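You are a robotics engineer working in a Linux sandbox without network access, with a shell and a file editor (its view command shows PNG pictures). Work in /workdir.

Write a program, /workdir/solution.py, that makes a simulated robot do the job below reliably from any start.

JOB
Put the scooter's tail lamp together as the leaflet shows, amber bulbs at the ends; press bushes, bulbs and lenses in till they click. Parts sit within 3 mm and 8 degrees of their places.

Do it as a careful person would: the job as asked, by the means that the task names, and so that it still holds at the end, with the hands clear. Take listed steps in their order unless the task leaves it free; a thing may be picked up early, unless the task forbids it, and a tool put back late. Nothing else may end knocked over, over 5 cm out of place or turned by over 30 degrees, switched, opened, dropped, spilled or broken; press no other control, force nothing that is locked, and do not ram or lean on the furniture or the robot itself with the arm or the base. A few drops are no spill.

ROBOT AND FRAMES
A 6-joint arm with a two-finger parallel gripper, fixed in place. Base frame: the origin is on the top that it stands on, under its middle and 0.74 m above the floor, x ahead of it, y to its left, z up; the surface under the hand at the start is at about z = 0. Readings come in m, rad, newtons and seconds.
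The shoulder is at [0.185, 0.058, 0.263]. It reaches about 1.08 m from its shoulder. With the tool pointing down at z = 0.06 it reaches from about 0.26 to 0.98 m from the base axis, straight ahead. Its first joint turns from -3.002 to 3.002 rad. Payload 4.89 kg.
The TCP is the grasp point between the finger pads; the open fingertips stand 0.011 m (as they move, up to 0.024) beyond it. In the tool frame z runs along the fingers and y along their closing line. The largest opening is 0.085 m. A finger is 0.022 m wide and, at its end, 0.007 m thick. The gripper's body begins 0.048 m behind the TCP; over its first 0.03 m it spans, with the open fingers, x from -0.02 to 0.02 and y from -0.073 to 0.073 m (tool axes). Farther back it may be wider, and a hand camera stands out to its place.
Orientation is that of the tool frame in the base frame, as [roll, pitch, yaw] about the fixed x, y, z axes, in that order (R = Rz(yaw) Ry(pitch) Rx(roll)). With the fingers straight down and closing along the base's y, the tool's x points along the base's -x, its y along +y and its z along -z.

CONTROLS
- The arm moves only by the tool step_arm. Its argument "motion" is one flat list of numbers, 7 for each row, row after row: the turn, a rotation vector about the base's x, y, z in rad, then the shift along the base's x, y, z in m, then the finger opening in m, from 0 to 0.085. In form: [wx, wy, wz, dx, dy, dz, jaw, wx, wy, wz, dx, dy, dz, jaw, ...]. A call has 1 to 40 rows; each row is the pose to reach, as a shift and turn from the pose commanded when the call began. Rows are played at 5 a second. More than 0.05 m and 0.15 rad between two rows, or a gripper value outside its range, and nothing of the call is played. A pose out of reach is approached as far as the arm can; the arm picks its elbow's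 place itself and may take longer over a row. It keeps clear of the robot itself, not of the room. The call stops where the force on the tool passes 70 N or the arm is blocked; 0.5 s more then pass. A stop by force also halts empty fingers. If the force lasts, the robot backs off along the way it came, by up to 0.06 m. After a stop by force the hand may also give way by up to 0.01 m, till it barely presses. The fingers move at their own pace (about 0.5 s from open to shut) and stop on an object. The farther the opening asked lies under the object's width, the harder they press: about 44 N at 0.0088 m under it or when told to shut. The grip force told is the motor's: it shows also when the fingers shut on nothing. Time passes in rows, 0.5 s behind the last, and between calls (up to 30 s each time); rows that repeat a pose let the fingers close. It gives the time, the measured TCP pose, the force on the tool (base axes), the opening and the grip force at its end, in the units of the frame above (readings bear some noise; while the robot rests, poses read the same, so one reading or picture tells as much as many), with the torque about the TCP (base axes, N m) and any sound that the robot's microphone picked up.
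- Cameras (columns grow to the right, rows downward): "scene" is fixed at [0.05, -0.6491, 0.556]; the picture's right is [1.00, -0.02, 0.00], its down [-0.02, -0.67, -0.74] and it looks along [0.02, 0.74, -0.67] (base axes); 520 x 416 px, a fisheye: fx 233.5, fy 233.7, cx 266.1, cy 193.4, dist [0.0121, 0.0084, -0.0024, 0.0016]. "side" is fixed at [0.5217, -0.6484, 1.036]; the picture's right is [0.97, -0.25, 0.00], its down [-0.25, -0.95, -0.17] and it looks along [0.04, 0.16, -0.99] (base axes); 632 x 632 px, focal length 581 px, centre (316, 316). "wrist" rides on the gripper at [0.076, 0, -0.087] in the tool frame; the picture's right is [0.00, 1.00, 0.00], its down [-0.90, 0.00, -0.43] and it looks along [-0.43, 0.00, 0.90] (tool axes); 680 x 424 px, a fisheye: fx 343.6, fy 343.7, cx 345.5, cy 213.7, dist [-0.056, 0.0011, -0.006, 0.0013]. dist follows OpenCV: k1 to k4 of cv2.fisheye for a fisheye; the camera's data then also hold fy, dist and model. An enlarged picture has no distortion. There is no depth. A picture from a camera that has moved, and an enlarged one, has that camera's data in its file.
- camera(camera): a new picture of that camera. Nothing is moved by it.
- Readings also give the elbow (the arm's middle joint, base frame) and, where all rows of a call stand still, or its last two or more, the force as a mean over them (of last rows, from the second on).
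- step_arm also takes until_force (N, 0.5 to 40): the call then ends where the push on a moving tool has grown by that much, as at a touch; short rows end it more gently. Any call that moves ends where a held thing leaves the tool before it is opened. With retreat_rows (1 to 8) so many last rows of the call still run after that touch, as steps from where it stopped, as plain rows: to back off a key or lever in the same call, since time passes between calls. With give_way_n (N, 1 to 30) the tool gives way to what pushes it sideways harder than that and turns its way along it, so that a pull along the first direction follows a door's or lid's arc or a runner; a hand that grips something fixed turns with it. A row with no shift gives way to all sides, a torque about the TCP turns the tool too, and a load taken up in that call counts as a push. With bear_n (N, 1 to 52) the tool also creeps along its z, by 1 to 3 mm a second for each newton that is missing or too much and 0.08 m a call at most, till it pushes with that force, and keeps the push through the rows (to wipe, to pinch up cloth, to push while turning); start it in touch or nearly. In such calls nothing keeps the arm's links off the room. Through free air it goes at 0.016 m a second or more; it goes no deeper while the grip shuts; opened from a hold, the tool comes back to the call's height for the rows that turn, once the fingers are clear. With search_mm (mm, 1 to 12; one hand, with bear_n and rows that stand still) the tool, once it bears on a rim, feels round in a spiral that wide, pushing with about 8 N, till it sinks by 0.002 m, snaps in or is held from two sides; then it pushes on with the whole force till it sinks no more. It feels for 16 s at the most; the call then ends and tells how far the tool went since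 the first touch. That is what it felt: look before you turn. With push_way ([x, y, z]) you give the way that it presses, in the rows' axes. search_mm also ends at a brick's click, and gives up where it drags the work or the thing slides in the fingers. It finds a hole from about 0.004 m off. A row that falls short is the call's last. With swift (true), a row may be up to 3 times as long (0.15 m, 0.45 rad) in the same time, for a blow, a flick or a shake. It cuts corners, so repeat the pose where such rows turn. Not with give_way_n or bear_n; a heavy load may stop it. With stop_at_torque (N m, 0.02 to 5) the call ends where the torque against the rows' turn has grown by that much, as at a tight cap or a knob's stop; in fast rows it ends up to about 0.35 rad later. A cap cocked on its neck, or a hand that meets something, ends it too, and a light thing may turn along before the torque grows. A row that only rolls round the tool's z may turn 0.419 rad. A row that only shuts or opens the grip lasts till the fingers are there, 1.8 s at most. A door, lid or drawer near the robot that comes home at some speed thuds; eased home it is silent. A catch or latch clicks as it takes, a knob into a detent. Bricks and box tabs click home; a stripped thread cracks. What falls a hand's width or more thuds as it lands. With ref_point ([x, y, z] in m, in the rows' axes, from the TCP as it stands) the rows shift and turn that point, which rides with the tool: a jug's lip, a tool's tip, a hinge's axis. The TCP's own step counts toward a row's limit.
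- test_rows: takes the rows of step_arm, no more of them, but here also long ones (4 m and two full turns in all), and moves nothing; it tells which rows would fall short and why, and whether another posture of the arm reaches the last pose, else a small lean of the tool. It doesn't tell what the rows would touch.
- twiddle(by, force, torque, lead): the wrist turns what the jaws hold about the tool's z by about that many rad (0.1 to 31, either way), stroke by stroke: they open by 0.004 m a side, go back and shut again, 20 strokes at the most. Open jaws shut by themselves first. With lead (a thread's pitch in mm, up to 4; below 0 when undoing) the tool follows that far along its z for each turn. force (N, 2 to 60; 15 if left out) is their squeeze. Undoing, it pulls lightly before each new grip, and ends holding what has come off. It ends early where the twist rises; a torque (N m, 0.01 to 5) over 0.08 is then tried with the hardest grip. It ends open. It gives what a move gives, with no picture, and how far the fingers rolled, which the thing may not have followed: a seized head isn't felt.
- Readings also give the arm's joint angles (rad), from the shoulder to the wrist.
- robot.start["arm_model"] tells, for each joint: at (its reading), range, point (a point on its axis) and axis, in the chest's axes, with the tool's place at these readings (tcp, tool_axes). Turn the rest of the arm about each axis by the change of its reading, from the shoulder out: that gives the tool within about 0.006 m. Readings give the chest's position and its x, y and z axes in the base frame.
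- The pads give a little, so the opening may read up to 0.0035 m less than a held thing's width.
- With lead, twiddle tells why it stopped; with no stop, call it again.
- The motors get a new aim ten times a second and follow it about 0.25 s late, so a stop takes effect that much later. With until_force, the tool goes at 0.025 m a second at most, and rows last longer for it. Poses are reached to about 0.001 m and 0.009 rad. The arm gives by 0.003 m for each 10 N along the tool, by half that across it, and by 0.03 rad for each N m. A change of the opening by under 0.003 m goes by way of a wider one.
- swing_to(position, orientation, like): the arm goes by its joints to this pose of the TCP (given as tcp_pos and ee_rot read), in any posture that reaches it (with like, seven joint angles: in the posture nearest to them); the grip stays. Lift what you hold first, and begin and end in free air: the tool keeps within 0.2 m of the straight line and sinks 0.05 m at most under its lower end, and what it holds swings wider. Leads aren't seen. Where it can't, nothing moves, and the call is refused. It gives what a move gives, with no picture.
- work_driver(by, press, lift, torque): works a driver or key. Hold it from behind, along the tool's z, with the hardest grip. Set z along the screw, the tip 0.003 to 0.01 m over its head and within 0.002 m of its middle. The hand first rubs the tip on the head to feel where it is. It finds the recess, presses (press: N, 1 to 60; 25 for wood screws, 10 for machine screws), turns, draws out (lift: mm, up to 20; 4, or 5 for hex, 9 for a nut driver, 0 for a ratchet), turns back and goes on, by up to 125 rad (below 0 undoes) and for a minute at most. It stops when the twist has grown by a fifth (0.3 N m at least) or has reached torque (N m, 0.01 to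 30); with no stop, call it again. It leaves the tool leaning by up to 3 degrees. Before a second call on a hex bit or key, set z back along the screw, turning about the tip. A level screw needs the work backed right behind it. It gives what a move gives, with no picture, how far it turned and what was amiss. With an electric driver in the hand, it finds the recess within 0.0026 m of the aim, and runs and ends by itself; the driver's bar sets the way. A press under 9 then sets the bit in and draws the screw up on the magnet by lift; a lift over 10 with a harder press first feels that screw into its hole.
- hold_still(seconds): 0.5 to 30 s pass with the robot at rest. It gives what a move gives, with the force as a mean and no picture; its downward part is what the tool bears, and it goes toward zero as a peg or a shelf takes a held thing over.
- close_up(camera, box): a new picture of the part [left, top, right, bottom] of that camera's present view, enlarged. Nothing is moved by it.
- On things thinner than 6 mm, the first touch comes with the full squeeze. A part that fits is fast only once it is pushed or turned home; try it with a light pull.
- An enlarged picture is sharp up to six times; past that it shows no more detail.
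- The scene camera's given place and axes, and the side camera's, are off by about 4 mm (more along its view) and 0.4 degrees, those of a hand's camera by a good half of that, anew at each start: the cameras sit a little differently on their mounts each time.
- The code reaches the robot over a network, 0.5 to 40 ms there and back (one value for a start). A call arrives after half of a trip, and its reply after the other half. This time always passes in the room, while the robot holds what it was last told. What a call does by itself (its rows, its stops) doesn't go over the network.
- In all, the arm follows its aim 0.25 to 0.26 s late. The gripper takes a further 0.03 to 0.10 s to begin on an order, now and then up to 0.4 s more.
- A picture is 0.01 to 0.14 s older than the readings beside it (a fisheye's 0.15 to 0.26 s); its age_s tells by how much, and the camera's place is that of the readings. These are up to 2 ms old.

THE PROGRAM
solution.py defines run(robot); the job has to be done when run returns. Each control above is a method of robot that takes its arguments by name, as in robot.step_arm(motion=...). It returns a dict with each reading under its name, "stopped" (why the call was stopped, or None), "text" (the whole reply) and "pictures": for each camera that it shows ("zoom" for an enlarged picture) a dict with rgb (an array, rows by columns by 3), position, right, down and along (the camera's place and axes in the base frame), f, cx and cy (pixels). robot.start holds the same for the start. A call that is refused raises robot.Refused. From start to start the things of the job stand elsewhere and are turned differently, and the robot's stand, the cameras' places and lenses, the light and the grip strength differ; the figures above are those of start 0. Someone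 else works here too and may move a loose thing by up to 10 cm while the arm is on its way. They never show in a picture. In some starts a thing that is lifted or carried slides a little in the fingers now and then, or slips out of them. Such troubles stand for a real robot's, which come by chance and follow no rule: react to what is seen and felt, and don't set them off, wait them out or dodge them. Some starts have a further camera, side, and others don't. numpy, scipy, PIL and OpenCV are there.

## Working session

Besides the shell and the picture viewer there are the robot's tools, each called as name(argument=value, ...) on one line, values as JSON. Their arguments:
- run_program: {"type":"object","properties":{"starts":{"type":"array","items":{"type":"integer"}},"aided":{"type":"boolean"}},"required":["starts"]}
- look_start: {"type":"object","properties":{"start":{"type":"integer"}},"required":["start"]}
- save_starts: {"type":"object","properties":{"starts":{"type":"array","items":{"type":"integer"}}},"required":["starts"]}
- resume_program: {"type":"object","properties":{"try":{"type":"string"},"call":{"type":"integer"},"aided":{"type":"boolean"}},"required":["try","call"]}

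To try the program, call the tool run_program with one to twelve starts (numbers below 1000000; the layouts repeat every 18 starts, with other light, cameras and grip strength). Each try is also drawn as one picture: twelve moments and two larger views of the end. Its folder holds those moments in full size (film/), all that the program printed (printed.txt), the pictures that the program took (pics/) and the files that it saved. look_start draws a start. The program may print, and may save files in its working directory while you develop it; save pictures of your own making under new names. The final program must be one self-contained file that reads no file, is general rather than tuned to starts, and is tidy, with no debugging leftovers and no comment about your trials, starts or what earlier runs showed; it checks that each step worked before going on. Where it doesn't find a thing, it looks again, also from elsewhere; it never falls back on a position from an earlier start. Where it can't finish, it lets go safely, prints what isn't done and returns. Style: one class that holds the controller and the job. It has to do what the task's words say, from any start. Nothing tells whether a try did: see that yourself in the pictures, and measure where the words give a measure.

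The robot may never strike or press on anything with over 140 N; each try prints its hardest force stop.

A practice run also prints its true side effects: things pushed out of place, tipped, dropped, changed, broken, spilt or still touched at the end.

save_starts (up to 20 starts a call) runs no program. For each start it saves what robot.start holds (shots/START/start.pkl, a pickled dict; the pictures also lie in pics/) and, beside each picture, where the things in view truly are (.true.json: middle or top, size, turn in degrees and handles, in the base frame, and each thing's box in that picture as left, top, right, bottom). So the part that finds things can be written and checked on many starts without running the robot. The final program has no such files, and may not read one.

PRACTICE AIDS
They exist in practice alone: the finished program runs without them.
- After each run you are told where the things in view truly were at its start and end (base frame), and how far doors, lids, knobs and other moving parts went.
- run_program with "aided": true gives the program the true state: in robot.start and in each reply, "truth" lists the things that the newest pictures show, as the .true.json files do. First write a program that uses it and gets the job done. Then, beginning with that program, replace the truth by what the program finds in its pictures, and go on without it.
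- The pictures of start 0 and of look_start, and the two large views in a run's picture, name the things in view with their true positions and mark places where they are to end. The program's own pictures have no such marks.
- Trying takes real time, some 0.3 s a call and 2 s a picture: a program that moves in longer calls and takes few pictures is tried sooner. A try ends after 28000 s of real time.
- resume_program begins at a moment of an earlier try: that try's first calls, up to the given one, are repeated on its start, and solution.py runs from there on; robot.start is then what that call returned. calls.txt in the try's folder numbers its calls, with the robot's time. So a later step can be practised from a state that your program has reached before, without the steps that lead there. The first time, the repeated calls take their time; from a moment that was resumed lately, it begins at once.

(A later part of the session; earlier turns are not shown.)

```bash
cd /workdir; cat src/40_parts.py src/50_bench.py
```

```text
# ---------------------------------------------------------------- finding parts

# For each look: the contrast of a fair edge, the least by which a part stands out, and its least tone.
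LOOKS = {"blue": (0.15, 0.2, 0.4), "amber": (0.12, 0.15, 0.9), "red": (0.15, 0.2, 0.55), "pale": (0.06, 0.04, -0.15)}
# How far a part may be from a guess: three shifts and three turns.
ON_BENCH, ON_SEAT = (0.01, 0.01, 1e-5, 1e-4, 1e-4, 0.3), (0.002, 0.002, 0.002, 0.05, 0.05, 0.05)
# The tilts that are tried for a part that has fallen.
LEANING, OVERTURNED = (0.3, 0.6, 0.85, 1.1, 1.3), (3.1, 2.85, 2.6)


def bench_tint(view, middle):
    """The commonest colour around the lamp."""
    colours = sample(blur(view.rgb, 1), project(view, plane(middle[:2] - 0.25, middle[:2] + 0.25, 0.004, 0)), 0.0)
    colours = colours[colours.mean(-1) > 45] + 8
    warmth = np.log(colours[:, 0] / colours[:, 2])
    counts, bounds = np.histogram(warmth, np.arange(-1, 1, 0.02))
    return np.median(colours[abs(warmth - bounds[np.convolve(counts, [1, 2, 1], "same").argmax()] - 0.01) < 0.03], 0)


def with_tones(view, tint):
    """The view with an image for each look (the bench is near zero in them) and a mask of what the hand leaves open."""
    balanced = (blur(view.rgb, 0.7) + 8) / tint
    grey = balanced.mean(-1)
    red, green, blue = cv2.split(balanced / grey[..., None])
    warm, light = red - blue, np.log(grey)
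    like_bench = (abs(warm) < 0.05) & (light > -0.8)
    light -= np.median(light[like_bench]) if like_bench.any() else 0
    tones = {"warm": warm, "light": light, "pale": np.maximum(light - 0.5 * abs(warm), -0.5), "blue": -warm,
             "amber": np.minimum(2.1 * (red - green), 2.6 * (green - blue)), "red": red - 2 * green + blue}
    sight = np.zeros(warm.shape, np.uint8)
    sight[4:-4, 4:-4] = 1
    finger = finger_points(view.opening)
    knuckle = np.concatenate([finger[-24:], corners(0.04, 0.024, -0.055) + [0, 0.063, 0]])
    for piece in (finger[:32], finger[:32] * [1, -1, 1], knuckle, knuckle * [1, -1, 1], corners(0.06, 0.15, -0.05)):
        pixels = project(view, piece @ view.tool.T + view.tcp)
        cv2.fillConvexPoly(sight, cv2.convexHull(np.int32(pixels)), 0)
    return changed(view, tones=tones, sight=cv2.erode(sight, disc(4)).astype(np.float32))


def outline(view, part, count=64):
    """Points of a part's model that show as edges in a view, and their outward normals in the picture."""
    pieces = face_of(part.kind, tilt_of(part)).pieces
    pixels = [project(view, placed(part, piece)).astype(np.float32) for piece in pieces]
    hulls = [cv2.convexHull(cloud, returnPoints=False)[:, 0] for cloud in pixels]
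    points, normals = [], []
    for piece, cloud, hull in list(zip(pieces, pixels, hulls))[:1 if part.kind.family == "bulb" else None]:
        loop = np.append(hull, hull[0])
        sides = np.diff(cloud[loop], axis=0)
        lengths = np.r_[0, np.cumsum(norm(sides))]
        stops = (np.arange(count) + 0.5) / count * lengths[-1]
        along = np.stack([np.interp(stops, lengths, column) for column in piece[loop].T], -1)
        bare = np.ones(count, bool)
        for other, other_hull in zip(pixels, hulls):
            if other is not cloud:
                bare &= [cv2.pointPolygonTest(other[other_hull], tuple(pixel), True) < -1
                         for pixel in project(view, placed(part, along))]
        points.append(along[bare])
        normals.append(unit(sides[np.searchsorted(lengths, stops) - 1][bare]) @ [[0, -1], [1, 0]])
        count //= 2
    return np.concatenate(points), np.concatenate(normals)


def match_edges(view, part, reach):
    """The part's outline in sight, each point with its normal, the nearest edge and how distinct that is (0 to 1)."""
    points, normals = outline(view, part)
    pixels = project(view, placed(part, points))
    shown = sample(view.sight, pixels[None], 0.0)[0] > 0.5
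    scale = view.f[0] / max((middle_of(part) - view.position) @ view.axes[2], 0.03)
    shown &= shown.sum() >= 8
    spots, contrast = pixels[shown], np.zeros(0)
    if shown.any():
        line = face_of(part.kind, tilt_of(part)).line
        ridge = line and line * scale
        spots, contrast = find_edges(view.tones[part.kind.look], spots, normals[shown], max(reach * scale, 1.5), ridge)
    return Record(view=view, points=points[shown], normals=normals[shown], spots=spots, scale=scale,
                  weights=np.clip(contrast / LOOKS[part.kind.look][0] - 0.5, 0, 1), share=shown.mean())


def edge_gaps(match, part):
    """How far each edge lies from the model, in millimetres."""
    misses = project(match.view, placed(part, match.points)) - match.spots
    return (misses * match.normals).sum(1) / match.scale * 1000


def fit_part(guess, views, spread, frame=np.eye(3), reaches=(0.004, 0.003, 0.0015, 0.001)):
    """Moves a part's model onto the edges in the views. `spread` tells how far it may be off: three shifts and three
    turns, along the axes of `frame`. Of several views, each may be a little off on its own as well.
    The result has a score: the share of its outline that is borne out."""
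    count = 6 + 2 * len(views) * (len(views) > 1)
    bases = np.zeros((len(views), 6, count))
    bases[..., :6] = np.kron(np.eye(2), frame) * spread
    for i, view in enumerate(views if count > 6 else []):
        bases[i, :3, 6 + 2 * i:8 + 2 * i] = 0.0005 * view.axes[:2].T

    def matched(x, reach):
        return [match_edges(view, moved(guess, basis @ x), reach) for view, basis in zip(views, bases)]

    def gaps(x):
        return [edge_gaps(match, moved(guess, basis @ x)) for match, basis in zip(matches, bases)]

    change = np.zeros(count)
    for reach in reaches:
        matches = matched(change, reach)
        weights, now = np.concatenate([match.weights for match in matches]), np.concatenate(gaps(change))
        slopes = np.stack([(np.concatenate(gaps(change + 0.01 * step)) - now) / 0.01 for step in np.eye(count)], -1)
        step = np.zeros(count)
        for _ in range(5):
            trust = weights / (1 + ((now + slopes @ step) / (250 * reach)) ** 2)
            step = -np.linalg.solve(slopes.T * trust @ slopes + np.eye(count), slopes.T * trust @ now + change)
        change = change + step
    matches = matched(change, 0.001)
    part = moved(guess, bases[0, :, :6] @ change[:6])
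    part.scores = [(match.weights * np.exp(-(gap / (0.5 + 700 / match.scale)) ** 2)).sum() / max(len(gap), 1)
                   for match, gap in zip(matches, gaps(change))]
    part.score = min(part.scores) - 0.02 * (change[6:] ** 2).sum()
    part.share = min(match.share for match in matches)
    return part


def from_above(view, tone, grid):
    """A tone of the view at the cells of a level grid, with zero where they are out of sight."""
    pixels = project(view, grid)
    return sample(view.tones[tone], pixels, 0.0) * (sample(view.sight, pixels, 0.0) > 0.5)


def round_spots(image, least):
    """Cells of a millimetre image with a patch about as wide as a bush or a bulb, as (row, column, yaw)."""
    image = blur(image, 1.5)
    score = blur(cv2.erode(image, disc(4)) - cv2.morphologyEx(image, cv2.MORPH_OPEN, np.ones((25, 25), np.uint8)), 2)
    return [(row, column, 0.0) for row, column in zip(*peaks(score, 15, least))][:8]


def oblong_spots(image, kind, least):
    """Cells of a millimetre image where an oblong part's patch or rim shows, as (row, column, yaw)."""
    length, width = (int(1000 * size) for size in kind.size[:2])
    if kind.line:
        length, width = (round(2000 * half) for half in kind.pieces[0][0, :2])
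    best, yaws = np.full(image.shape, -1, np.float32), np.zeros(image.shape, np.float32)
    side = int(np.hypot(*image.shape))
    for degrees in range(0, 90 if length == width else 180, 5):
        warp = cv2.getRotationMatrix2D((image.shape[1] / 2, image.shape[0] / 2), degrees, 1)
        warp[:, 2] += (side - np.array(image.shape[::-1])) / 2
        turned = cv2.warpAffine(image, warp, (side, side))
        if kind.line:
            sides = []
            for axis, span, gap in ((0, length, width), (1, width, length)):
                lines = cv2.blur(turned, (span - 14, 2) if axis == 0 else (2, span - 14))
                lines -= (np.roll(lines, 3, axis) + np.roll(lines, -3, axis)) / 2
                sides += [np.roll(lines, gap // 2, axis), np.roll(lines, -gap // 2, axis)]
            score = np.minimum.reduce(sides)
        else:
            score = 2 * cv2.blur(turned, (length, width)) - 1.6 * cv2.blur(turned, (length + 24, width + 24))
        score = cv2.warpAffine(score, warp, image.shape[::-1], flags=cv2.WARP_INVERSE_MAP | cv2.INTER_LINEAR)
        yaws[score > best] = np.radians(degrees)
        best = np.maximum(best, score)
    return [(row, column, yaws[row, column]) for row, column in zip(*peaks(best, 31, least))][:4]


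def postures(kind, yaw):
    """The ways a part may rest on the bench or in its holder, as (axes, height of its bottom), upright first."""
    ways = [(about_z(yaw), 0.009 if kind.family == "seal" else 0.0)]
    ways += {"bush": [(about_y(np.pi), 0.0)], "bulb": [(np.eye(3), 0.007)], "seal": [(about_z(yaw), 0.0)],
             "lens": [(about_z(yaw + more), 0.0) for more in (0.3, -0.3, 0.6, -0.6)]}.get(kind.family, [])
    return ways + [(about_z(angle) @ about_y(tilt), 0.0)
                   for tilt in LYING.get(kind.family, ()) for angle in np.arange(8) * np.pi / 4]


def guess_at(kind, view, point, axes, height):
    """A part whose bulk lies on the ray from the camera through a point, its lowest point at a given height."""
    bulk = axes @ kind.pieces[0].mean(0)
    level = height + bulk[2] - bottom_of(Record(kind=kind, position=np.zeros(3), axes=axes))
    on_ray = view.position + (point - view.position) * (level - view.position[2]) / (point[2] - view.position[2])
    return Record(kind=kind, position=on_ray - bulk, axes=axes)


def has_colour(view, part):
    """Whether the inside of a patch-like part has its kind's colour."""
    piece = part.kind.pieces[0]
    pixels = project(view, placed(part, (piece + piece.mean(0)) / 2))[None]
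    tones = {name: np.percentile(sample(tone, pixels), 70) for name, tone in view.tones.items()}
    if part.kind.look == "pale":
        return bool(part.kind.line) or (abs(tones["warm"]) < 0.3 and tones["pale"] > LOOKS["pale"][2])
    return tones[part.kind.look] > LOOKS[part.kind.look][2]


def spot_parts(view, kind, around, radius, lift=0.0):
    """For each spot within about `radius` of a place where a view may show a part of a kind, the postures that
    fit there, best first. The parts are taken to rest `lift` over the bench."""
    height = kind.pieces[0][:, 2].mean() + lift + (0.006 if kind.family == "seal" else 0)
    grid = plane(around[:2] - radius - kind.size[0] * 0.7, around[:2] + radius + kind.size[0] * 0.7, 0.001, height)
    image, (_, least, tone) = from_above(view, kind.look, grid), LOOKS[kind.look]
    if kind.look != "pale":
        image = np.clip(image - tone + 0.3, 0, 0.7)
    found = []
    for row, column, yaw in round_spots(image, least) if is_round(kind) else oblong_spots(image, kind, least):
        fits = []
        for axes, level in postures(kind, yaw):
            fits.append(fit_part(guess_at(kind, view, grid[row, column], axes, level + lift), [view], ON_BENCH))
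            if (fits[0].score < 0.25 and is_round(kind)) or not has_colour(view, fits[0]):
                break
        fits = [part for part in fits if part.score > 0.45 and part.share > 0.6 and has_colour(view, part)]
        found += [sorted(fits, key=merit, reverse=True)] if fits else []
    return found


def merit(part):
    return part.score + 0.05 * is_upright(part)


def edge_maps(image, kind, count):
    """For each of `count` outward directions, how distinctly (0 to 1) a millimetre image shows a part's edge nearby."""
    rows, columns = np.mgrid[-8:9, -8:9]
    maps = []
    for x, y, _ in ring(1, 0, count):
        across, along = columns * x + rows * y, rows * x - columns * y
        bands = [np.exp(-((across - offset) / 0.8) ** 2) * (abs(along) < 6) for offset in (-2.7, -1.2, 0, 1.2, 2.7)]
        bands = [band / band.sum() for band in bands]
        kernel = bands[2] - (bands[0] + bands[4]) / 2 if kind.line else bands[1] - bands[3]
        contrast = cv2.dilate(cv2.filter2D(image, -1, kernel), disc(1))
        maps.append(np.tanh(np.maximum(contrast, 0) / LOOKS[kind.look][0] / 1.5))
    return np.array(maps)


def spot_leaning(view, kind, around, radius, lift, tilts, seated):
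    """Guesses at an oblong part near a place that has one of some tilts, its bottom `lift` over the bench."""
    middle, margin = np.r_[around[:2], lift + 0.02], round(kind.size[0] * 1000)
    grid = plane(middle[:2] - radius - margin / 1000, middle[:2] + radius + margin / 1000, 0.001, middle[2])
    offset = 1000 * (view.position - middle)
    overhead = Record(position=view.position, axes=np.diag([1, 1, -1]), f=offset[2], centre=offset[:2], dist=None)
    unexplained = np.ones(grid.shape[:2], np.uint8)
    for part in seated:
        cells = np.int32(project(overhead, placed(part, part.kind.pieces[0])) + len(grid) / 2)
        cv2.polylines(unexplained, [cv2.convexHull(cells)], True, int(part.kind.look != kind.look), 5)
    maps = edge_maps(from_above(view, kind.look, grid), face_of(kind, tilts[0]), 24) * unexplained
    size, found = len(grid) - 2 * margin, []
    spins = np.arange(4 if is_square(kind) else 8) * np.pi / 8
    for azimuth, tilt, spin in itertools.product(np.arange(36) * np.pi / 18, tilts, spins):
        guess = guess_at(kind, view, middle, about_z(azimuth) @ about_y(tilt) @ about_z(spin), lift)
        points, normals = outline(overhead, guess, 24)
        cells = np.round(project(overhead, placed(guess, points))).astype(int).clip(-margin, margin) + margin
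        ways = np.round(np.arctan2(normals[:, 1], normals[:, 0]) / (2 * np.pi) * len(maps)).astype(int)
        score = sum(maps[way, row:row + size, column:column + size] for way, (column, row) in zip(ways, cells)) / 24
        found.append((score.max(), grid[margin:, margin:][divmod(score.argmax(), size)], guess.axes))
    guesses = []
    for score, point, axes in sorted(found, key=lambda match: -match[0])[:150]:
        swing = turn(np.cross(unit(middle - view.position), unit(point - view.position)))
        guess = guess_at(kind, view, point, swing @ axes, lift)
        guess.rough = score  #D
        if score > 0.5 and not any(apart(guess.position, other.position) < 0.006
                                   and guess.axes[:, 2] @ other.axes[:, 2] > 0.96 for other in guesses):
            guesses.append(guess)
    return guesses[:10]


def is_among(part, others):
    return any(other.kind is part.kind and apart(middle_of(part), middle_of(other)) < 0.012 for other in others)


def best_fit(guesses, views, tilt, seated):
    """Of the guesses that two views bear out once they are fitted, the best one, or None."""
    fits = []
    for guess in guesses:
        part = fit_part(guess, views, (0.005, 0.005, 0.005, tilt, tilt, 0.2))
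        least = (0.75 if max(part.scores) > 0.87 else 0.8) if part.kind.line else 0.7 if is_round(part.kind) else 0.6
        if part.score > least and bottom_of(part) > -0.003 and not is_among(part, seated):
            fits.append((merit(part) - 20 * abs(middle_of(part)[2] - middle_of(guess)[2]), part))
    return max(fits, key=lambda fit: fit[0], default=(0, None))[1]


def locate_resting(kind, views, around, radius, seated):
    """The pose of a part near a place that rests much as it would on the bare bench, or None."""
    for lift in (0.0, 0.012, 0.024, 0.036, 0.05):
        guesses = [part for view in views for fits in spot_parts(view, kind, around, radius, lift) for part in fits[:5]]
        part = best_fit(guesses, views, 0.02, seated) or best_fit(guesses, views, 0.3, seated)
        if part and bottom_of(part) < (0.0025 if is_upright(part) else 0.005):
            return fit_part(moved(part, np.r_[0, 0, -bottom_of(part), 0, 0, 0]), views, ON_BENCH)
        if part:
            return part
    return None


def locate(kind, views, around, radius, seated):
    """The pose of a loose part near a place that two views agree on, or None."""
    found = [locate_resting(kind, views, around, radius, seated)]
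    ranges = [] if is_round(kind) else [LEANING, OVERTURNED] if kind.family == "reflector" else [LEANING]
    for lift, tilts in itertools.product((0.0, 0.018, 0.036), ranges):
        if not any(part and part.score > 0.87 for part in found):
            guesses = sum((spot_leaning(view, kind, around, radius, lift, tilts, seated) for view in views), [])
            found.append(best_fit(guesses, views, 0.3, seated))
    return max(filter(None, found), key=merit, default=None)


def along_rest(view, part):
    """A seal with its x along the wooden rest under it, so that its sides at +y and -y overhang."""
    def wood_under_sides(way):
        strips = np.array([[x, y, 0] for x in (-0.012, 0, 0.012) for y in (-0.0235, 0.0235)])
        return sample(view.tones["warm"], project(view, placed(way, strips))[None]).mean()

    ways = [part, changed(part, axes=part.axes @ about_z(np.pi / 2))]
    return min(ways, key=wood_under_sides) if is_square(part.kind) else part
# ---------------------------------------------------------------- the bench and what stands on it
# The bench is charted as heights on a level grid around the lamp.

CELL, EXTENT = 0.002, 0.66
GRID = plane((-EXTENT, -EXTENT), (EXTENT, EXTENT), CELL, 0.0).astype(np.float32)
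LEVELS = np.array([0.004, 0.007, 0.013, 0.018, 0.024, 0.028, 0.034, 0.041, 0.045, 0.057, 0.065, 0.08, 0.1, 0.125, 0.15,
                   0.18, 0.215, 0.25, 9.0])
REST_TOP, WOOD_TOP, UNKNOWN_TOP, LEAFLET_TOP, LEAFLET_RISE = 0.013, 0.018, 0.057, 0.25, 1.5


def cells_of(points):
    return (points[..., :2] + EXTENT) / CELL


def shaped(mask, operation, radius):
    return cv2.morphologyEx(mask.astype(np.uint8), operation, disc(radius / CELL)) > 0


def big_patches(mask, area):
    _, labels, stats, _ = cv2.connectedComponentsWithStats(mask.astype(np.uint8), connectivity=4)
    return mask & (stats[:, cv2.CC_STAT_AREA] * CELL ** 2 > area)[labels]


def block_of(points):
    """The heights of a convex thing whose top is level."""
    heights = np.zeros(GRID.shape[:2], np.float32)
    hull = cv2.convexHull(np.int32(np.round((cells_of(points) - 0.5) * 16)))
    return cv2.fillConvexPoly(heights, hull, float(points[:, 2].max()), shift=4)


def with_parts(heights, parts):
    return np.maximum.reduce([heights] + [block_of(body_of(part)) for part in parts])


HOUSING = np.maximum.reduce([block_of(corners(0.244, 0.102, 0.006) + [0, 0.011, 0]),
                             block_of(corners(0.23, 0.066, SOCKET_TOP)), block_of(corners(0.214, 0.052, COLLAR_TOP))]
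                            + [block_of(ring(0.014, LUG_TOP) + [x, LUG_Y, 0]) for x in LUGS])


def bench_signs(view):
    """What a view shows at each cell: anything at all, plainly the bench, nearly the bench, paper or wall, wood."""
    pixels = project(view, GRID)
    shown = (sample(view.sight, pixels, 0.0) > 0.5) & ((GRID - view.position) @ view.axes[2] > 0.05)
    warm, light, amber, red = (sample(view.tones[name], pixels, 0.0) for name in ("warm", "light", "amber", "red"))
    bench = (abs(blur(warm, 1)) < 0.055) & (light > -0.8) & (light < 0.45)
    nearly = (abs(warm) < 0.3) & (light > -1.0) & (light < 0.45)
    paper = (warm > 0.04) & (warm < 0.25) & (light > 0.1)
    wood = (warm > 0.35) & (amber < 0.9) & (red < 0.4)
    return shown & np.array([shown, bench, nearly, paper, wood])


def chart(signs, parts):
    """Heights of what stands on the bench apart from the parts. Leaflets lean back from their foot,
    and beyond the bench's edges there may be walls."""
    shown, bench, nearly, paper, wood = signs
    known = with_parts(HOUSING, parts) > 0
    top = big_patches(shaped(bench > 0, cv2.MORPH_OPEN, 0.006), 0.01)
    inside = block_of(np.concatenate([GRID[top][::7], corners(0.25, 0.13, 0)]) + UP) > 0
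    wood = shaped((nearly == 0) & (wood > 0.4 * shown), cv2.MORPH_CLOSE, 0.007)
    wood = shaped(wood & ~shaped(HOUSING > 0, cv2.MORPH_DILATE, 0.008), cv2.MORPH_OPEN, 0.004)
    near = shaped(known | wood, cv2.MORPH_DILATE, 0.014)
    other = shaped((nearly == 0) & ~near, cv2.MORPH_OPEN, 0.004)
    leaflets = big_patches((paper > 0) & ~top & inside & ~shaped(known | wood, cv2.MORPH_DILATE, 0.006), 0.004)
    rows = np.arange(len(GRID))[:, None]
    leaflets = shaped(leaflets, cv2.MORPH_CLOSE, 0.02)
    leaflets = np.maximum.accumulate(rows * leaflets) > np.maximum.accumulate(rows * top)
    depth = np.cumsum(leaflets, 0)
    depth -= np.maximum.accumulate(np.where(leaflets, 0, depth), 0)
    ramp = np.minimum(depth * CELL * LEAFLET_RISE + 0.004 * leaflets, LEAFLET_TOP)
    feet = GRID[..., 1][depth == 1]
    behind = GRID[..., 1] - (np.median(feet) if len(feet) else EXTENT)
    walls = ~inside | (behind > LEAFLET_TOP / LEAFLET_RISE)
    heights = np.maximum.reduce([HOUSING, wood * WOOD_TOP, (other & ~leaflets) * UNKNOWN_TOP, ramp, walls * LEVELS[-1]])
    return Record(heights=heights.astype(np.float32), wood=wood, bench=inside & ~leaflets, unseen=shown == 0,
                  in_front=behind < 0.06)


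def distance_layers(heights):
    """For each level, how far every cell is from the nearest thing that rises over the level below."""
    return [cv2.distanceTransform((heights <= below + 1e-4).astype(np.uint8), cv2.DIST_L2, 5) * CELL - CELL / 2
            for below in np.r_[0, LEVELS[:-1]]]


def clearance(layers, points):
    """The gaps between points and the bench with all on it; below zero inside things."""
    cells = cells_of(points)
    z = gaps = points[..., 2]
    for level, layer in zip(LEVELS, layers):
        aside, above = sample(layer, cells), z - level
        gaps = np.minimum(gaps, np.where(aside > 0, np.hypot(aside, np.maximum(above, 0)), np.maximum(above, -0.02)))
    return gaps
```

```bash
cd /workdir; sed -n 1,420p src/60_job.py
```

```text
# ---------------------------------------------------------------- the controller and the job

class Setback(Exception):
    """A step went wrong in a way that calls for a new look and another attempt."""


class Lost(Setback):
    """Something was not found although it was looked for everywhere."""


class Hemmed(Setback):
    """No clear way leads from where the hand is."""


class LampAssembler:
    """Drives the arm, keeps track of the bench and the parts, and does the job."""

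    # The camera's distance for measuring a part and for searching.
    NEAR, FAR = 0.19, 0.31

    def __init__(self, robot):
        self.robot = robot
        self.origin, self.frame, self.mount_error = np.zeros(3), np.eye(3), np.zeros(6)
        self.jaw, self.held, self.span, self.clicks = WIDEST, None, None, 0
        self.loose, self.seated, self.failed_grasps = [], [], []
        self.last_seen, self.dropped_at = None, None
        self.tint, self.signs, self.bench, self.layers = None, None, None, None
        self.read(robot.start)

        model = robot.start["arm_model"]
        points, axes = np.array(model["point"]), np.array(model["axis"])
        links = [norm(np.cross(points[j] - points[i], axes[i])) for i, j in ((1, 3), (3, 4))]
        self.arm = Record(shoulder=robot.start["chest position"] + points[0], stretch=sum(links),
                          offset=(points[6] - points[0]) @ axes[1], wrist=abs((points[6] - points[5]) @ axes[5]),
                          hand=abs((model["tcp"] - points[5]) @ axes[6]))
        view = self.view_of(robot.start, "wrist")
        self.camera = Record(position=(view.position - view.tcp) @ view.tool, axes=view.axes @ view.tool, f=view.f,
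                             centre=view.centre, dist=view.dist, size=np.array(view.rgb.shape[1::-1]))

    # ------------------------------------------------------------ the arm

    def read(self, reply):
        self.reply = reply
        axes = self.frame.T @ Rotation.from_euler("xyz", reply["ee_rot"]).as_matrix()
        self.pose = pose_of((reply["tcp_pos"] - self.origin) @ self.frame, axes)

    def shoulder(self):
        return (self.arm.shoulder - self.origin) @ self.frame

    def posture(self, poses, spare=1.0):
        """For tool poses: whether the arm reaches them with some to spare, its first and last joint, and its wrist."""
        arm, axes, shoulder = self.arm, tool_axes(poses), self.shoulder()
        centre = poses[..., :3] - arm.hand * axes[..., 2] - shoulder
        radius = np.hypot(centre[..., 0], centre[..., 1])
        first = np.arctan2(centre[..., 1], centre[..., 0]) - np.arcsin(np.minimum(arm.offset / radius, 1))
        across = np.stack([-np.sin(first), np.cos(first), np.zeros_like(first)], -1)
        link = unit(np.cross(axes[..., 2], across))
        wrist = centre - arm.wrist * link - arm.offset * across
        last = np.arctan2((np.cross(axes[..., 0], link) * axes[..., 2]).sum(-1), -(link * axes[..., 0]).sum(-1))
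        span = norm(wrist)
        reached = (radius > 0.24 + 0.01 * spare) & (abs(last) < 3 - 0.1 * spare)
        reached &= (span > 0.154 + 0.004 * spare) & (span < arm.stretch - 0.003 - 0.003 * spare)
        return Record(reached=reached, first=first, last=last, wrist=wrist + shoulder)

    def room(self, poses, opening, held=None, spare=1.0):
        """The least gap that the hand, the wrist and a held part have at each pose; -1 where it is out of reach."""
        balls = hand_balls(opening)
        if held:
            points = along_edges(body_of(held)[::5 if is_round(held.kind) else 1])
            balls = np.concatenate([balls, np.pad(points, ((0, 0), (0, 1)))])
        posture = self.posture(poses, spare)
        gaps = np.full(len(poses), -1.0)
        if posture.reached.any():
            poses, wrist = poses[posture.reached], posture.wrist[posture.reached]
            hand = clearance(self.layers, in_tool_frames(poses, balls[:, :3])) - balls[:, 3]
            gaps[posture.reached] = np.minimum(hand.min(1), clearance(self.layers[:-1], wrist[None])[0] - 0.085)
        return gaps

    def wrist_turn(self, poses):
        return abs(self.posture(poses).last - self.reply["joint angles"][-1])

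    def unwound(self, goal):
        """The goal with its heading counted the way round that the last joint can turn."""
        here, there = self.posture(self.pose), self.posture(goal)
        expected = wrap(there.first - here.first) - (there.last - self.reply["joint angles"][-1])
        return np.r_[goal[:3], self.pose[3] + expected + wrap(goal[3] - self.pose[3] - expected), goal[4:]]

    def motion_to(self, poses):
        """The rows that lead through poses; their turns count on past half a revolution."""
        axes, spin, rows = tool_axes(self.pose), np.zeros(3), []
        for pose in poses:
            short = turn_between(axes, tool_axes(pose))
            spin = min(short, short - 2 * np.pi * unit(short), key=lambda way: norm(way - spin))
            rows += [*self.frame @ spin, *self.frame @ (pose - self.pose)[:3], self.jaw]
        return [float(value) for value in rows]

    def play(self, poses, **options):
        """Moves through poses and counts the clicks that are heard. Gives the reason if the move was stopped."""
        for first in range(0, len(poses), 20):
            if first and norm((poses[first - 1] - self.pose)[:3]) > 0.008:
                return "the arm fell short"
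            self.read(self.robot.step_arm(motion=self.motion_to(poses[first:first + 20]), **options))
            self.debug_move(options)  #D
            heard = self.reply.get("heard", "")
            self.clicks += heard.count("snap") - heard.count("pop")
            if self.reply["stopped"]:
                return self.reply["stopped"]
        return None

    def stay(self, rows, **options):
        return self.play([self.pose] * rows, **options)

    def line(self, goal, length=0.04, **options):
        goal = np.r_[goal[:3], self.pose[3] + wrap(goal[3] - self.pose[3]), goal[4:]]
        return self.play(np.vstack([steps(self.pose, goal, length), goal]), **options)

    def settle(self, goal, within=0.0006):
        for _ in range(3):
            if apart(goal, self.pose) > within or abs(goal[2] - self.pose[2]) > 1.5 * within:
                self.line(goal, 0.01)

    def rise(self, height):
        goal = raised(self.pose, height)
        for _ in range(2):
            if not self.line(goal, 0.008):
                break

    def set_jaw(self, opening):
        self.jaw = float(np.clip(opening, 0, WIDEST))
        self.stay(3)

    def route(self, goal, opening, above):
        """The bends of the lowest clear way to a goal: up, across (toward the lamp first, if need be) and down."""
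        ends = np.array([self.pose, self.unwound(goal)])
        balls = hand_balls(opening)
        beside_walls = sample(self.layers[-1], cells_of(in_tool_frames(ends, balls[:, :3]))) - balls[:, 3]
        needed = np.clip(beside_walls.min() - 0.002, -0.003, 0.005)
        for ceiling, inward in ((0.13, 0), (0.2, 0.1), (0.34, 0), (0.34, 0.1), (0.34, 0.25)):
            for height in np.arange(0.03, ceiling, 0.01):
                high = ends.copy()
                high[:, 2] = np.maximum(ends[:, 2] + [0, above], height)
                inner = high.copy()
                way = [0, -0.06] - high[:, :2]
                inner[:, :2] += unit(way) * np.minimum(norm(way), inward)[:, None]
                bends = [ends[0], high[0], inner[0], inner[1], high[1], ends[1]]
                poses = steps_through(bends[1:-1], 0.012, 0.1)
                if (self.posture(poses, 0).reached.all()
                        and self.room(raised(poses, -0.007), opening, self.held, 0).min() > needed):
                    tested = self.robot.test_rows(motion=self.motion_to(steps_through(bends, 0.1, 0.3)[-40:]))
                    if "fall short" not in tested["text"]:
                        return bends
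                    print("   falls short", goal.round(2), ceiling, inward, self.posture(np.array(bends)).last.round(2), tested["text"][:260])  #D
                    break
        return None

    def first_way(self, goals, opening, above=0.0):
        """Of goals in order of preference, the number of the first that a way leads to, and that way."""
        left = np.arange(len(goals))
        for _ in range(10):
            if len(left):
                bends = self.route(goals[left[0]], opening, above)
                if bends:
                    return left[0], bends
                left = left[norm(wrap(goals[left] - goals[left[0]]) * [8, 8, 8, 1, 2, 2]) > 0.35]
        raise Hemmed("there is no clear way")

    def back_off(self):
        """Takes the hand up and in over the lamp's front, where it is free to turn."""
        self.rise(max(0.2 - self.pose[2], 0))
        self.line(np.r_[0, -0.1, self.pose[2:]], 0.02)
        self.play(steps(self.pose, self.unwound(np.r_[self.pose[:3], 0, 0, 0]), 0.02))

    def travel(self, goals, opening=None):
        """Goes to the first of some poses that a way leads to; the fingers take a new opening once they have risen."""
        goals, opening = np.reshape(goals, (-1, 6)), self.jaw if opening is None else opening
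        number, bends = self.first_way(goals, opening)
        if opening != self.jaw:
            self.play(steps(bends[0], bends[1], 0.008))
            self.set_jaw(opening)
            bends = bends[1:]
        legs = [np.vstack([steps(a, b, 0.04 if apart(a, b) > 0.001 else 0.02), b])
                for a, b in zip(bends, bends[1:]) if norm(b - a) > 0.001]
        stopped = self.play(np.vstack(legs + [bends[-1]]))
        self.mind_grip()
        if stopped or norm((self.pose - bends[-1])[:3]) > 0.012:
            raise Setback("a move ended early")
        return goals[number]

    # ------------------------------------------------------------ looking

    def view_of(self, reply, name):
        picture = reply["pictures"][name]
        u, _, vt = np.linalg.svd(np.array([picture["right"], picture["down"], picture["along"]]))
        view = Record(rgb=picture["rgb"].astype(np.float32), position=(picture["position"] - self.origin) @ self.frame,
                      axes=u @ vt @ self.frame, f=np.array([picture["f"], picture.get("fy", picture["f"])]),
                      centre=np.array([picture["cx"], picture["cy"]]), dist=picture.get("dist"),
                      tcp=self.pose[:3], tool=tool_axes(self.pose), opening=self.reply["opening"])
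        self.debug_picture(reply, name, view)  #D
        return remounted(view, self.mount_error)

    def zoom(self, target, width):
        """An enlarged picture of about `width` around a point."""
        camera = self.camera
        local = (target - self.pose[:3]) @ tool_axes(self.pose)
        half = min(camera.f[0] * np.arctan(width / 2 / norm(local - camera.position)), camera.size.min() / 2)
        middle = np.clip(project(camera, local), half, camera.size - half)
        box = np.r_[middle - half, middle + half].tolist()
        view = self.view_of(self.robot.close_up(camera="wrist", box=box), "zoom")
        return view if self.tint is None else with_tones(view, self.tint)

    def viewpoints(self, target, distance, headings, pitches):
        """Poses whose camera looks at a target from a distance, its view pitched up from straight down."""
        camera = self.camera
        squint = np.arctan2(-camera.axes[2, 0], camera.axes[2, 2])
        poses = np.array([[0, 0, 0, heading, pitch - squint, 0] for heading in headings for pitch in pitches])
        poses[:, :3] = target - tool_axes(poses) @ (camera.position + distance * camera.axes[2])
        return poses

    def look_at(self, target, distance, width, others=()):
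        """A picture of a place from as nearly above as there is room for, and from well aside of other views."""
        headings, pitches, stretches = np.arange(24) * np.pi / 12, (0, 0.2, 0.45, 0.6, 0.8, 1.0), (1, 1.25, 1.6)
        poses = np.concatenate([self.viewpoints(target, distance * more, headings, pitches) for more in stretches])
        along = tool_axes(poses) @ self.camera.axes[2]
        cost = np.arccos(-along[:, 2].clip(-1, 1)) + 0.15 * self.wrist_turn(poses)
        cost += 2 * np.repeat(np.arange(len(stretches)), len(headings) * len(pitches))
        for other in others:
            cost += 8 * np.maximum(0.45 - np.arccos((along @ other.axes[2]).clip(-1, 1)), 0)
        self.travel(ranked(poses, cost, self.room(raised(poses, -0.008), WIDEST) > 0.008), WIDEST)
        view = self.zoom(target, width)
        self.signs += bench_signs(view)
        return view

    def pairs_of_views(self, target, width):
        """A close picture of a place from above, paired in turn with pictures from different sides."""
        views = [self.look_at(target, self.NEAR, width)]
        for _ in range(3):
            views.append(self.look_at(target, self.NEAR, width, views))
            yield [views[0], views[-1]]

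    def rechart(self, without=None):
        """Brings the heights up to date with what is known, leaving out the part that is being taken."""
        parts = self.loose + self.seated
        self.bench = chart(self.signs, parts)
        heights = self.bench.heights
        if without and without.kind.family == "bush" and without.position[2] > 0.003:
            heights = np.where(self.bench.wood, np.minimum(heights, REST_TOP), heights)
        self.layers = distance_layers(with_parts(heights, [part for part in parts if part is not without]))

    # ------------------------------------------------------------ the lamp

    def swing(self, goal):
        self.play(np.vstack([steps(self.pose, self.unwound(goal), 0.04), goal, goal]))

    def over(self, target, distance, pitch):
        """The pose that looks down at a target from the robot's side."""
        return self.viewpoints(target, distance, [np.arctan2(*(target - self.arm.shoulder)[1::-1])], [pitch])[0]

    def scan(self):
        """Swings over the bench, high up, till a look from above bears out what seems to be the lamp.
        Gives its middle and yaw, and the wide pictures."""
        def glance(goal, target):
            self.swing(goal)
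            views.append(self.view_of(self.robot.camera(camera="wrist"), "wrist"))
            found = lamp_candidates(self.zoom(target, 0.65), target[:2] - 0.45, target[:2] + 0.45, 0.001)
            return [(middle, yaw) for _, middle, yaw in found if norm(middle - foot) < 0.9][:1]

        foot, views = self.arm.shoulder * [1, 1, 0], []
        headings = np.arange(-1.05, 1.1, 0.35) * (1 if self.pose[1] < foot[1] else -1)
        self.line(raised(self.pose, 0.36 - self.pose[2]))
        for distance in (0.72, 0.52, 0.9):
            for heading in headings:
                way = about_z(heading)[:, 0]
                lookout = np.r_[foot + 0.42 * way + 0.36 * UP, heading, distance - 0.62, 0]
                for place, _ in glance(lookout, foot + distance * way):
                    for middle, yaw in glance(self.over(place, 0.47, 0.25), place):
                        if norm(middle - place) < 0.07:
                            return middle, yaw, views
            headings = headings[::-1]
        raise Setback("the lamp was not found")

    def take_frame(self, middle, yaw, views):
        """Reckons from the lamp's frame from now on, and charts the bench anew from the views."""
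        turned = about_z(yaw)
        self.origin, self.frame = self.origin + self.frame @ middle, self.frame @ turned
        self.read(self.reply)
        for view in views:
            view.position, view.tcp = (view.position - middle) @ turned, (view.tcp - middle) @ turned
            view.axes, view.tool = view.axes @ turned, turned.T @ view.tool
        self.signs = sum(bench_signs(with_tones(view, self.tint)).astype(np.uint16) for view in views)
        self.rechart()

    def find_lamp(self):
        """Finds the lamp, then measures its place and the camera's mounting error from several sides."""
        middle, yaw, wide = self.scan()
        self.tint = bench_tint(wide[-1], middle)
        self.swing(self.over(middle + UP * SOCKET_TOP, 0.34, 0.3))
        close = [self.zoom(middle + UP * SOCKET_TOP, 0.3)]
        found = lamp_candidates(close[0], middle[:2] - 0.15, middle[:2] + 0.15, 0.0005)
        middle, yaw = found[0][1:] if found else (middle, yaw)
        self.take_frame(middle, facing_lugs(close[0], middle, yaw), wide + close)
        sides = ((1.57, 0.44, 0.19), (0.8, 0.8, 0.24), (0, 0.44, 0.22), (-1.57, 0.44, 0.19), (-2.3, 0.3, 0.22))
        for aside in (0, 0.4, -0.4):
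            for heading, pitch, distance in sides:
                poses = self.viewpoints(UP * SOCKET_TOP, distance, heading + aside + np.array([0, 0.3, -0.3]), [pitch])
                with suppress(Setback):
                    self.travel(poses[self.room(poses, WIDEST) > 0.012])
                    close.append(self.zoom(UP * SOCKET_TOP, 0.2))
            middle, yaw, error, misfit = calibrate(close, np.zeros(3), 0.0)
            print("LAMP", (self.origin + self.frame @ middle).round(4), np.degrees(yaw + np.arctan2(self.frame[1, 0], self.frame[0, 0])).round(2), (error * 1e3).round(1), round(misfit, 2), len(close))  #D
            if len(close) >= 5 and misfit < 1:
                self.mount_error = error
                self.take_frame(middle, yaw, [remounted(view, error) for view in wide + close])
                return
        raise Setback("the lamp could not be measured")

    # ------------------------------------------------------------ knowing where the parts are

    def wanted(self):
        return [kind for kind in KINDS if sum(part.kind is kind for part in self.seated) < len(kind.seats)]

    def forget(self, part):
        self.loose = [other for other in self.loose if other is not part]

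    def believe(self, part):
        """Takes a part into the list of loose ones, unless a better match lies in its way."""
        def overlaps(other):
            reach = 0.4 * sum(max(thing.kind.size[1], 0.022) for thing in (part, other))
            return apart(middle_of(part), middle_of(other)) < reach

        rivals = [other for other in self.loose if overlaps(other)]
        if all(other.score < part.score for other in rivals):
            self.loose = [other for other in self.loose if not overlaps(other)] + [part]

    def notice(self, view, around, radius):
        """Takes note of the wanted parts that a view shows on the bench."""
        for kind in self.wanted():
            for part, *_ in spot_parts(view, kind, around, radius):
                middle = middle_of(part)
                on_bench = sample(self.bench.bench.astype(np.float32), cells_of(middle)[None, None])[0, 0] > 0.5
                likely = part.score > (0.78 if kind.line else 0.5)
                if on_bench and likely and not is_over_lamp(middle) and not is_among(part, self.seated):
                    self.believe(part)

    def search(self, around, radius, kind=None, distance=FAR):
        """Looks over the bench within `radius` of a place: all of it, or till a part of the given kind shows."""
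        open_cells = (apart(GRID, around) < radius) & (abs(apart(GRID, self.shoulder()) - 0.66) < 0.46)
        known = [id(part) for part in self.loose]
        for _ in range(16):
            self.rechart()
            open_cells &= self.bench.in_front
            left = cv2.blur((open_cells & (self.bench.bench | self.bench.unseen)).astype(np.float32), (100, 100))
            if left.max() < 0.03 or any(part.kind is kind and id(part) not in known for part in self.loose):
                break
            worth = np.where(open_cells, left * (1 - 0.7 * apart(GRID, self.pose)), -1)
            target = GRID.reshape(-1, 3)[worth.argmax()].astype(float)
            open_cells &= norm(GRID - target) > 0.06
            try:
                view = self.look_at(target, distance, 0.45)
            except Setback:
                continue
            self.rechart()
            self.notice(view, target, 0.17)
            in_sight = sample(view.sight, project(view, GRID + UP * 0.012), 0.0) > 0.5
            open_cells &= ~(shaped(in_sight, cv2.MORPH_ERODE, 0.036) & (abs(GRID - target).max(-1) < 0.17))
        self.rechart()

    def examine(self, kind, around, radius):
        """Looks closely at a place from several sides. Gives the loose part of a kind that lies there, or None."""
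        for views in self.pairs_of_views(around, kind.size[0] + 2 * radius + 0.03):
            part = locate(kind, views, around, radius, self.seated)
            self.debug_part("examined", part, views)  #D
            if part:
                part = along_rest(views[0], part) if is_on_rest(part) else part
                part.score += 1
                self.believe(part)
                return part
        return None

    def examine_known(self, kind, near=None):
        """Examines the loose parts of a kind one by one, the likeliest first, and searches around any that is gone."""
        def promise(part):
            return min(part.score, 0.8) + 0.3 * part.axes[2, 2] - norm(middle_of(part) - self.pose[:3])

        def is_open(part):
            return (part.kind is kind and sum(norm(middle_of(part) - place) < 0.015 for place in empty) < 2
                    and (near is None or apart(middle_of(part), near) < 0.15))

        empty = []
        while len(empty) < 6 and any(map(is_open, self.loose)):
            self.rechart()
            guess = max(filter(is_open, self.loose), key=promise)
            self.forget(guess)
            yield self.examine(kind, middle_of(guess), 0.025)
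            empty.append(middle_of(guess))
            self.search(empty[-1], 0.15, kind)

    def looks_for(self, kind):
        """Looks ever more widely for a part of a kind, first for one that has just gone astray.
        Yields what each close look finds."""
        self.rechart()
        last = self.last_seen
        if last is not None and all(apart(middle_of(part), last) > 0.01 for part in self.loose):
            yield self.examine(kind, np.r_[last[:2], WOOD_TOP], 0.06)
            if abs(last[0]) < 0.15 and 0.02 < abs(last[1]) < 0.09:
                yield self.examine(kind, np.r_[last[0], 0, SOCKET_TOP], 0.06)
            self.search(last, 0.15, kind)
            yield from self.examine_known(kind, last)
        yield from self.examine_known(kind)
        self.search(np.zeros(3), 0.45, kind)
        yield from self.examine_known(kind)
        places = [] if self.dropped_at is None else ring(0.07, WOOD_TOP, 5) + self.dropped_at * [1, 1, 0]
        for place in [*places, *(np.array([x, 0, SOCKET_TOP]) for x in (ENDS[0], 0, ENDS[1]))]:
            with suppress(Hemmed):
                yield self.examine(kind, place, 0.06)
        self.search(np.zeros(3), 0.6, kind, 0.26)
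        yield from self.examine_known(kind)

    def find(self, kind):
        """A loose part of a kind with its exact pose."""
        part = next(filter(None, self.looks_for(kind)), None)
```

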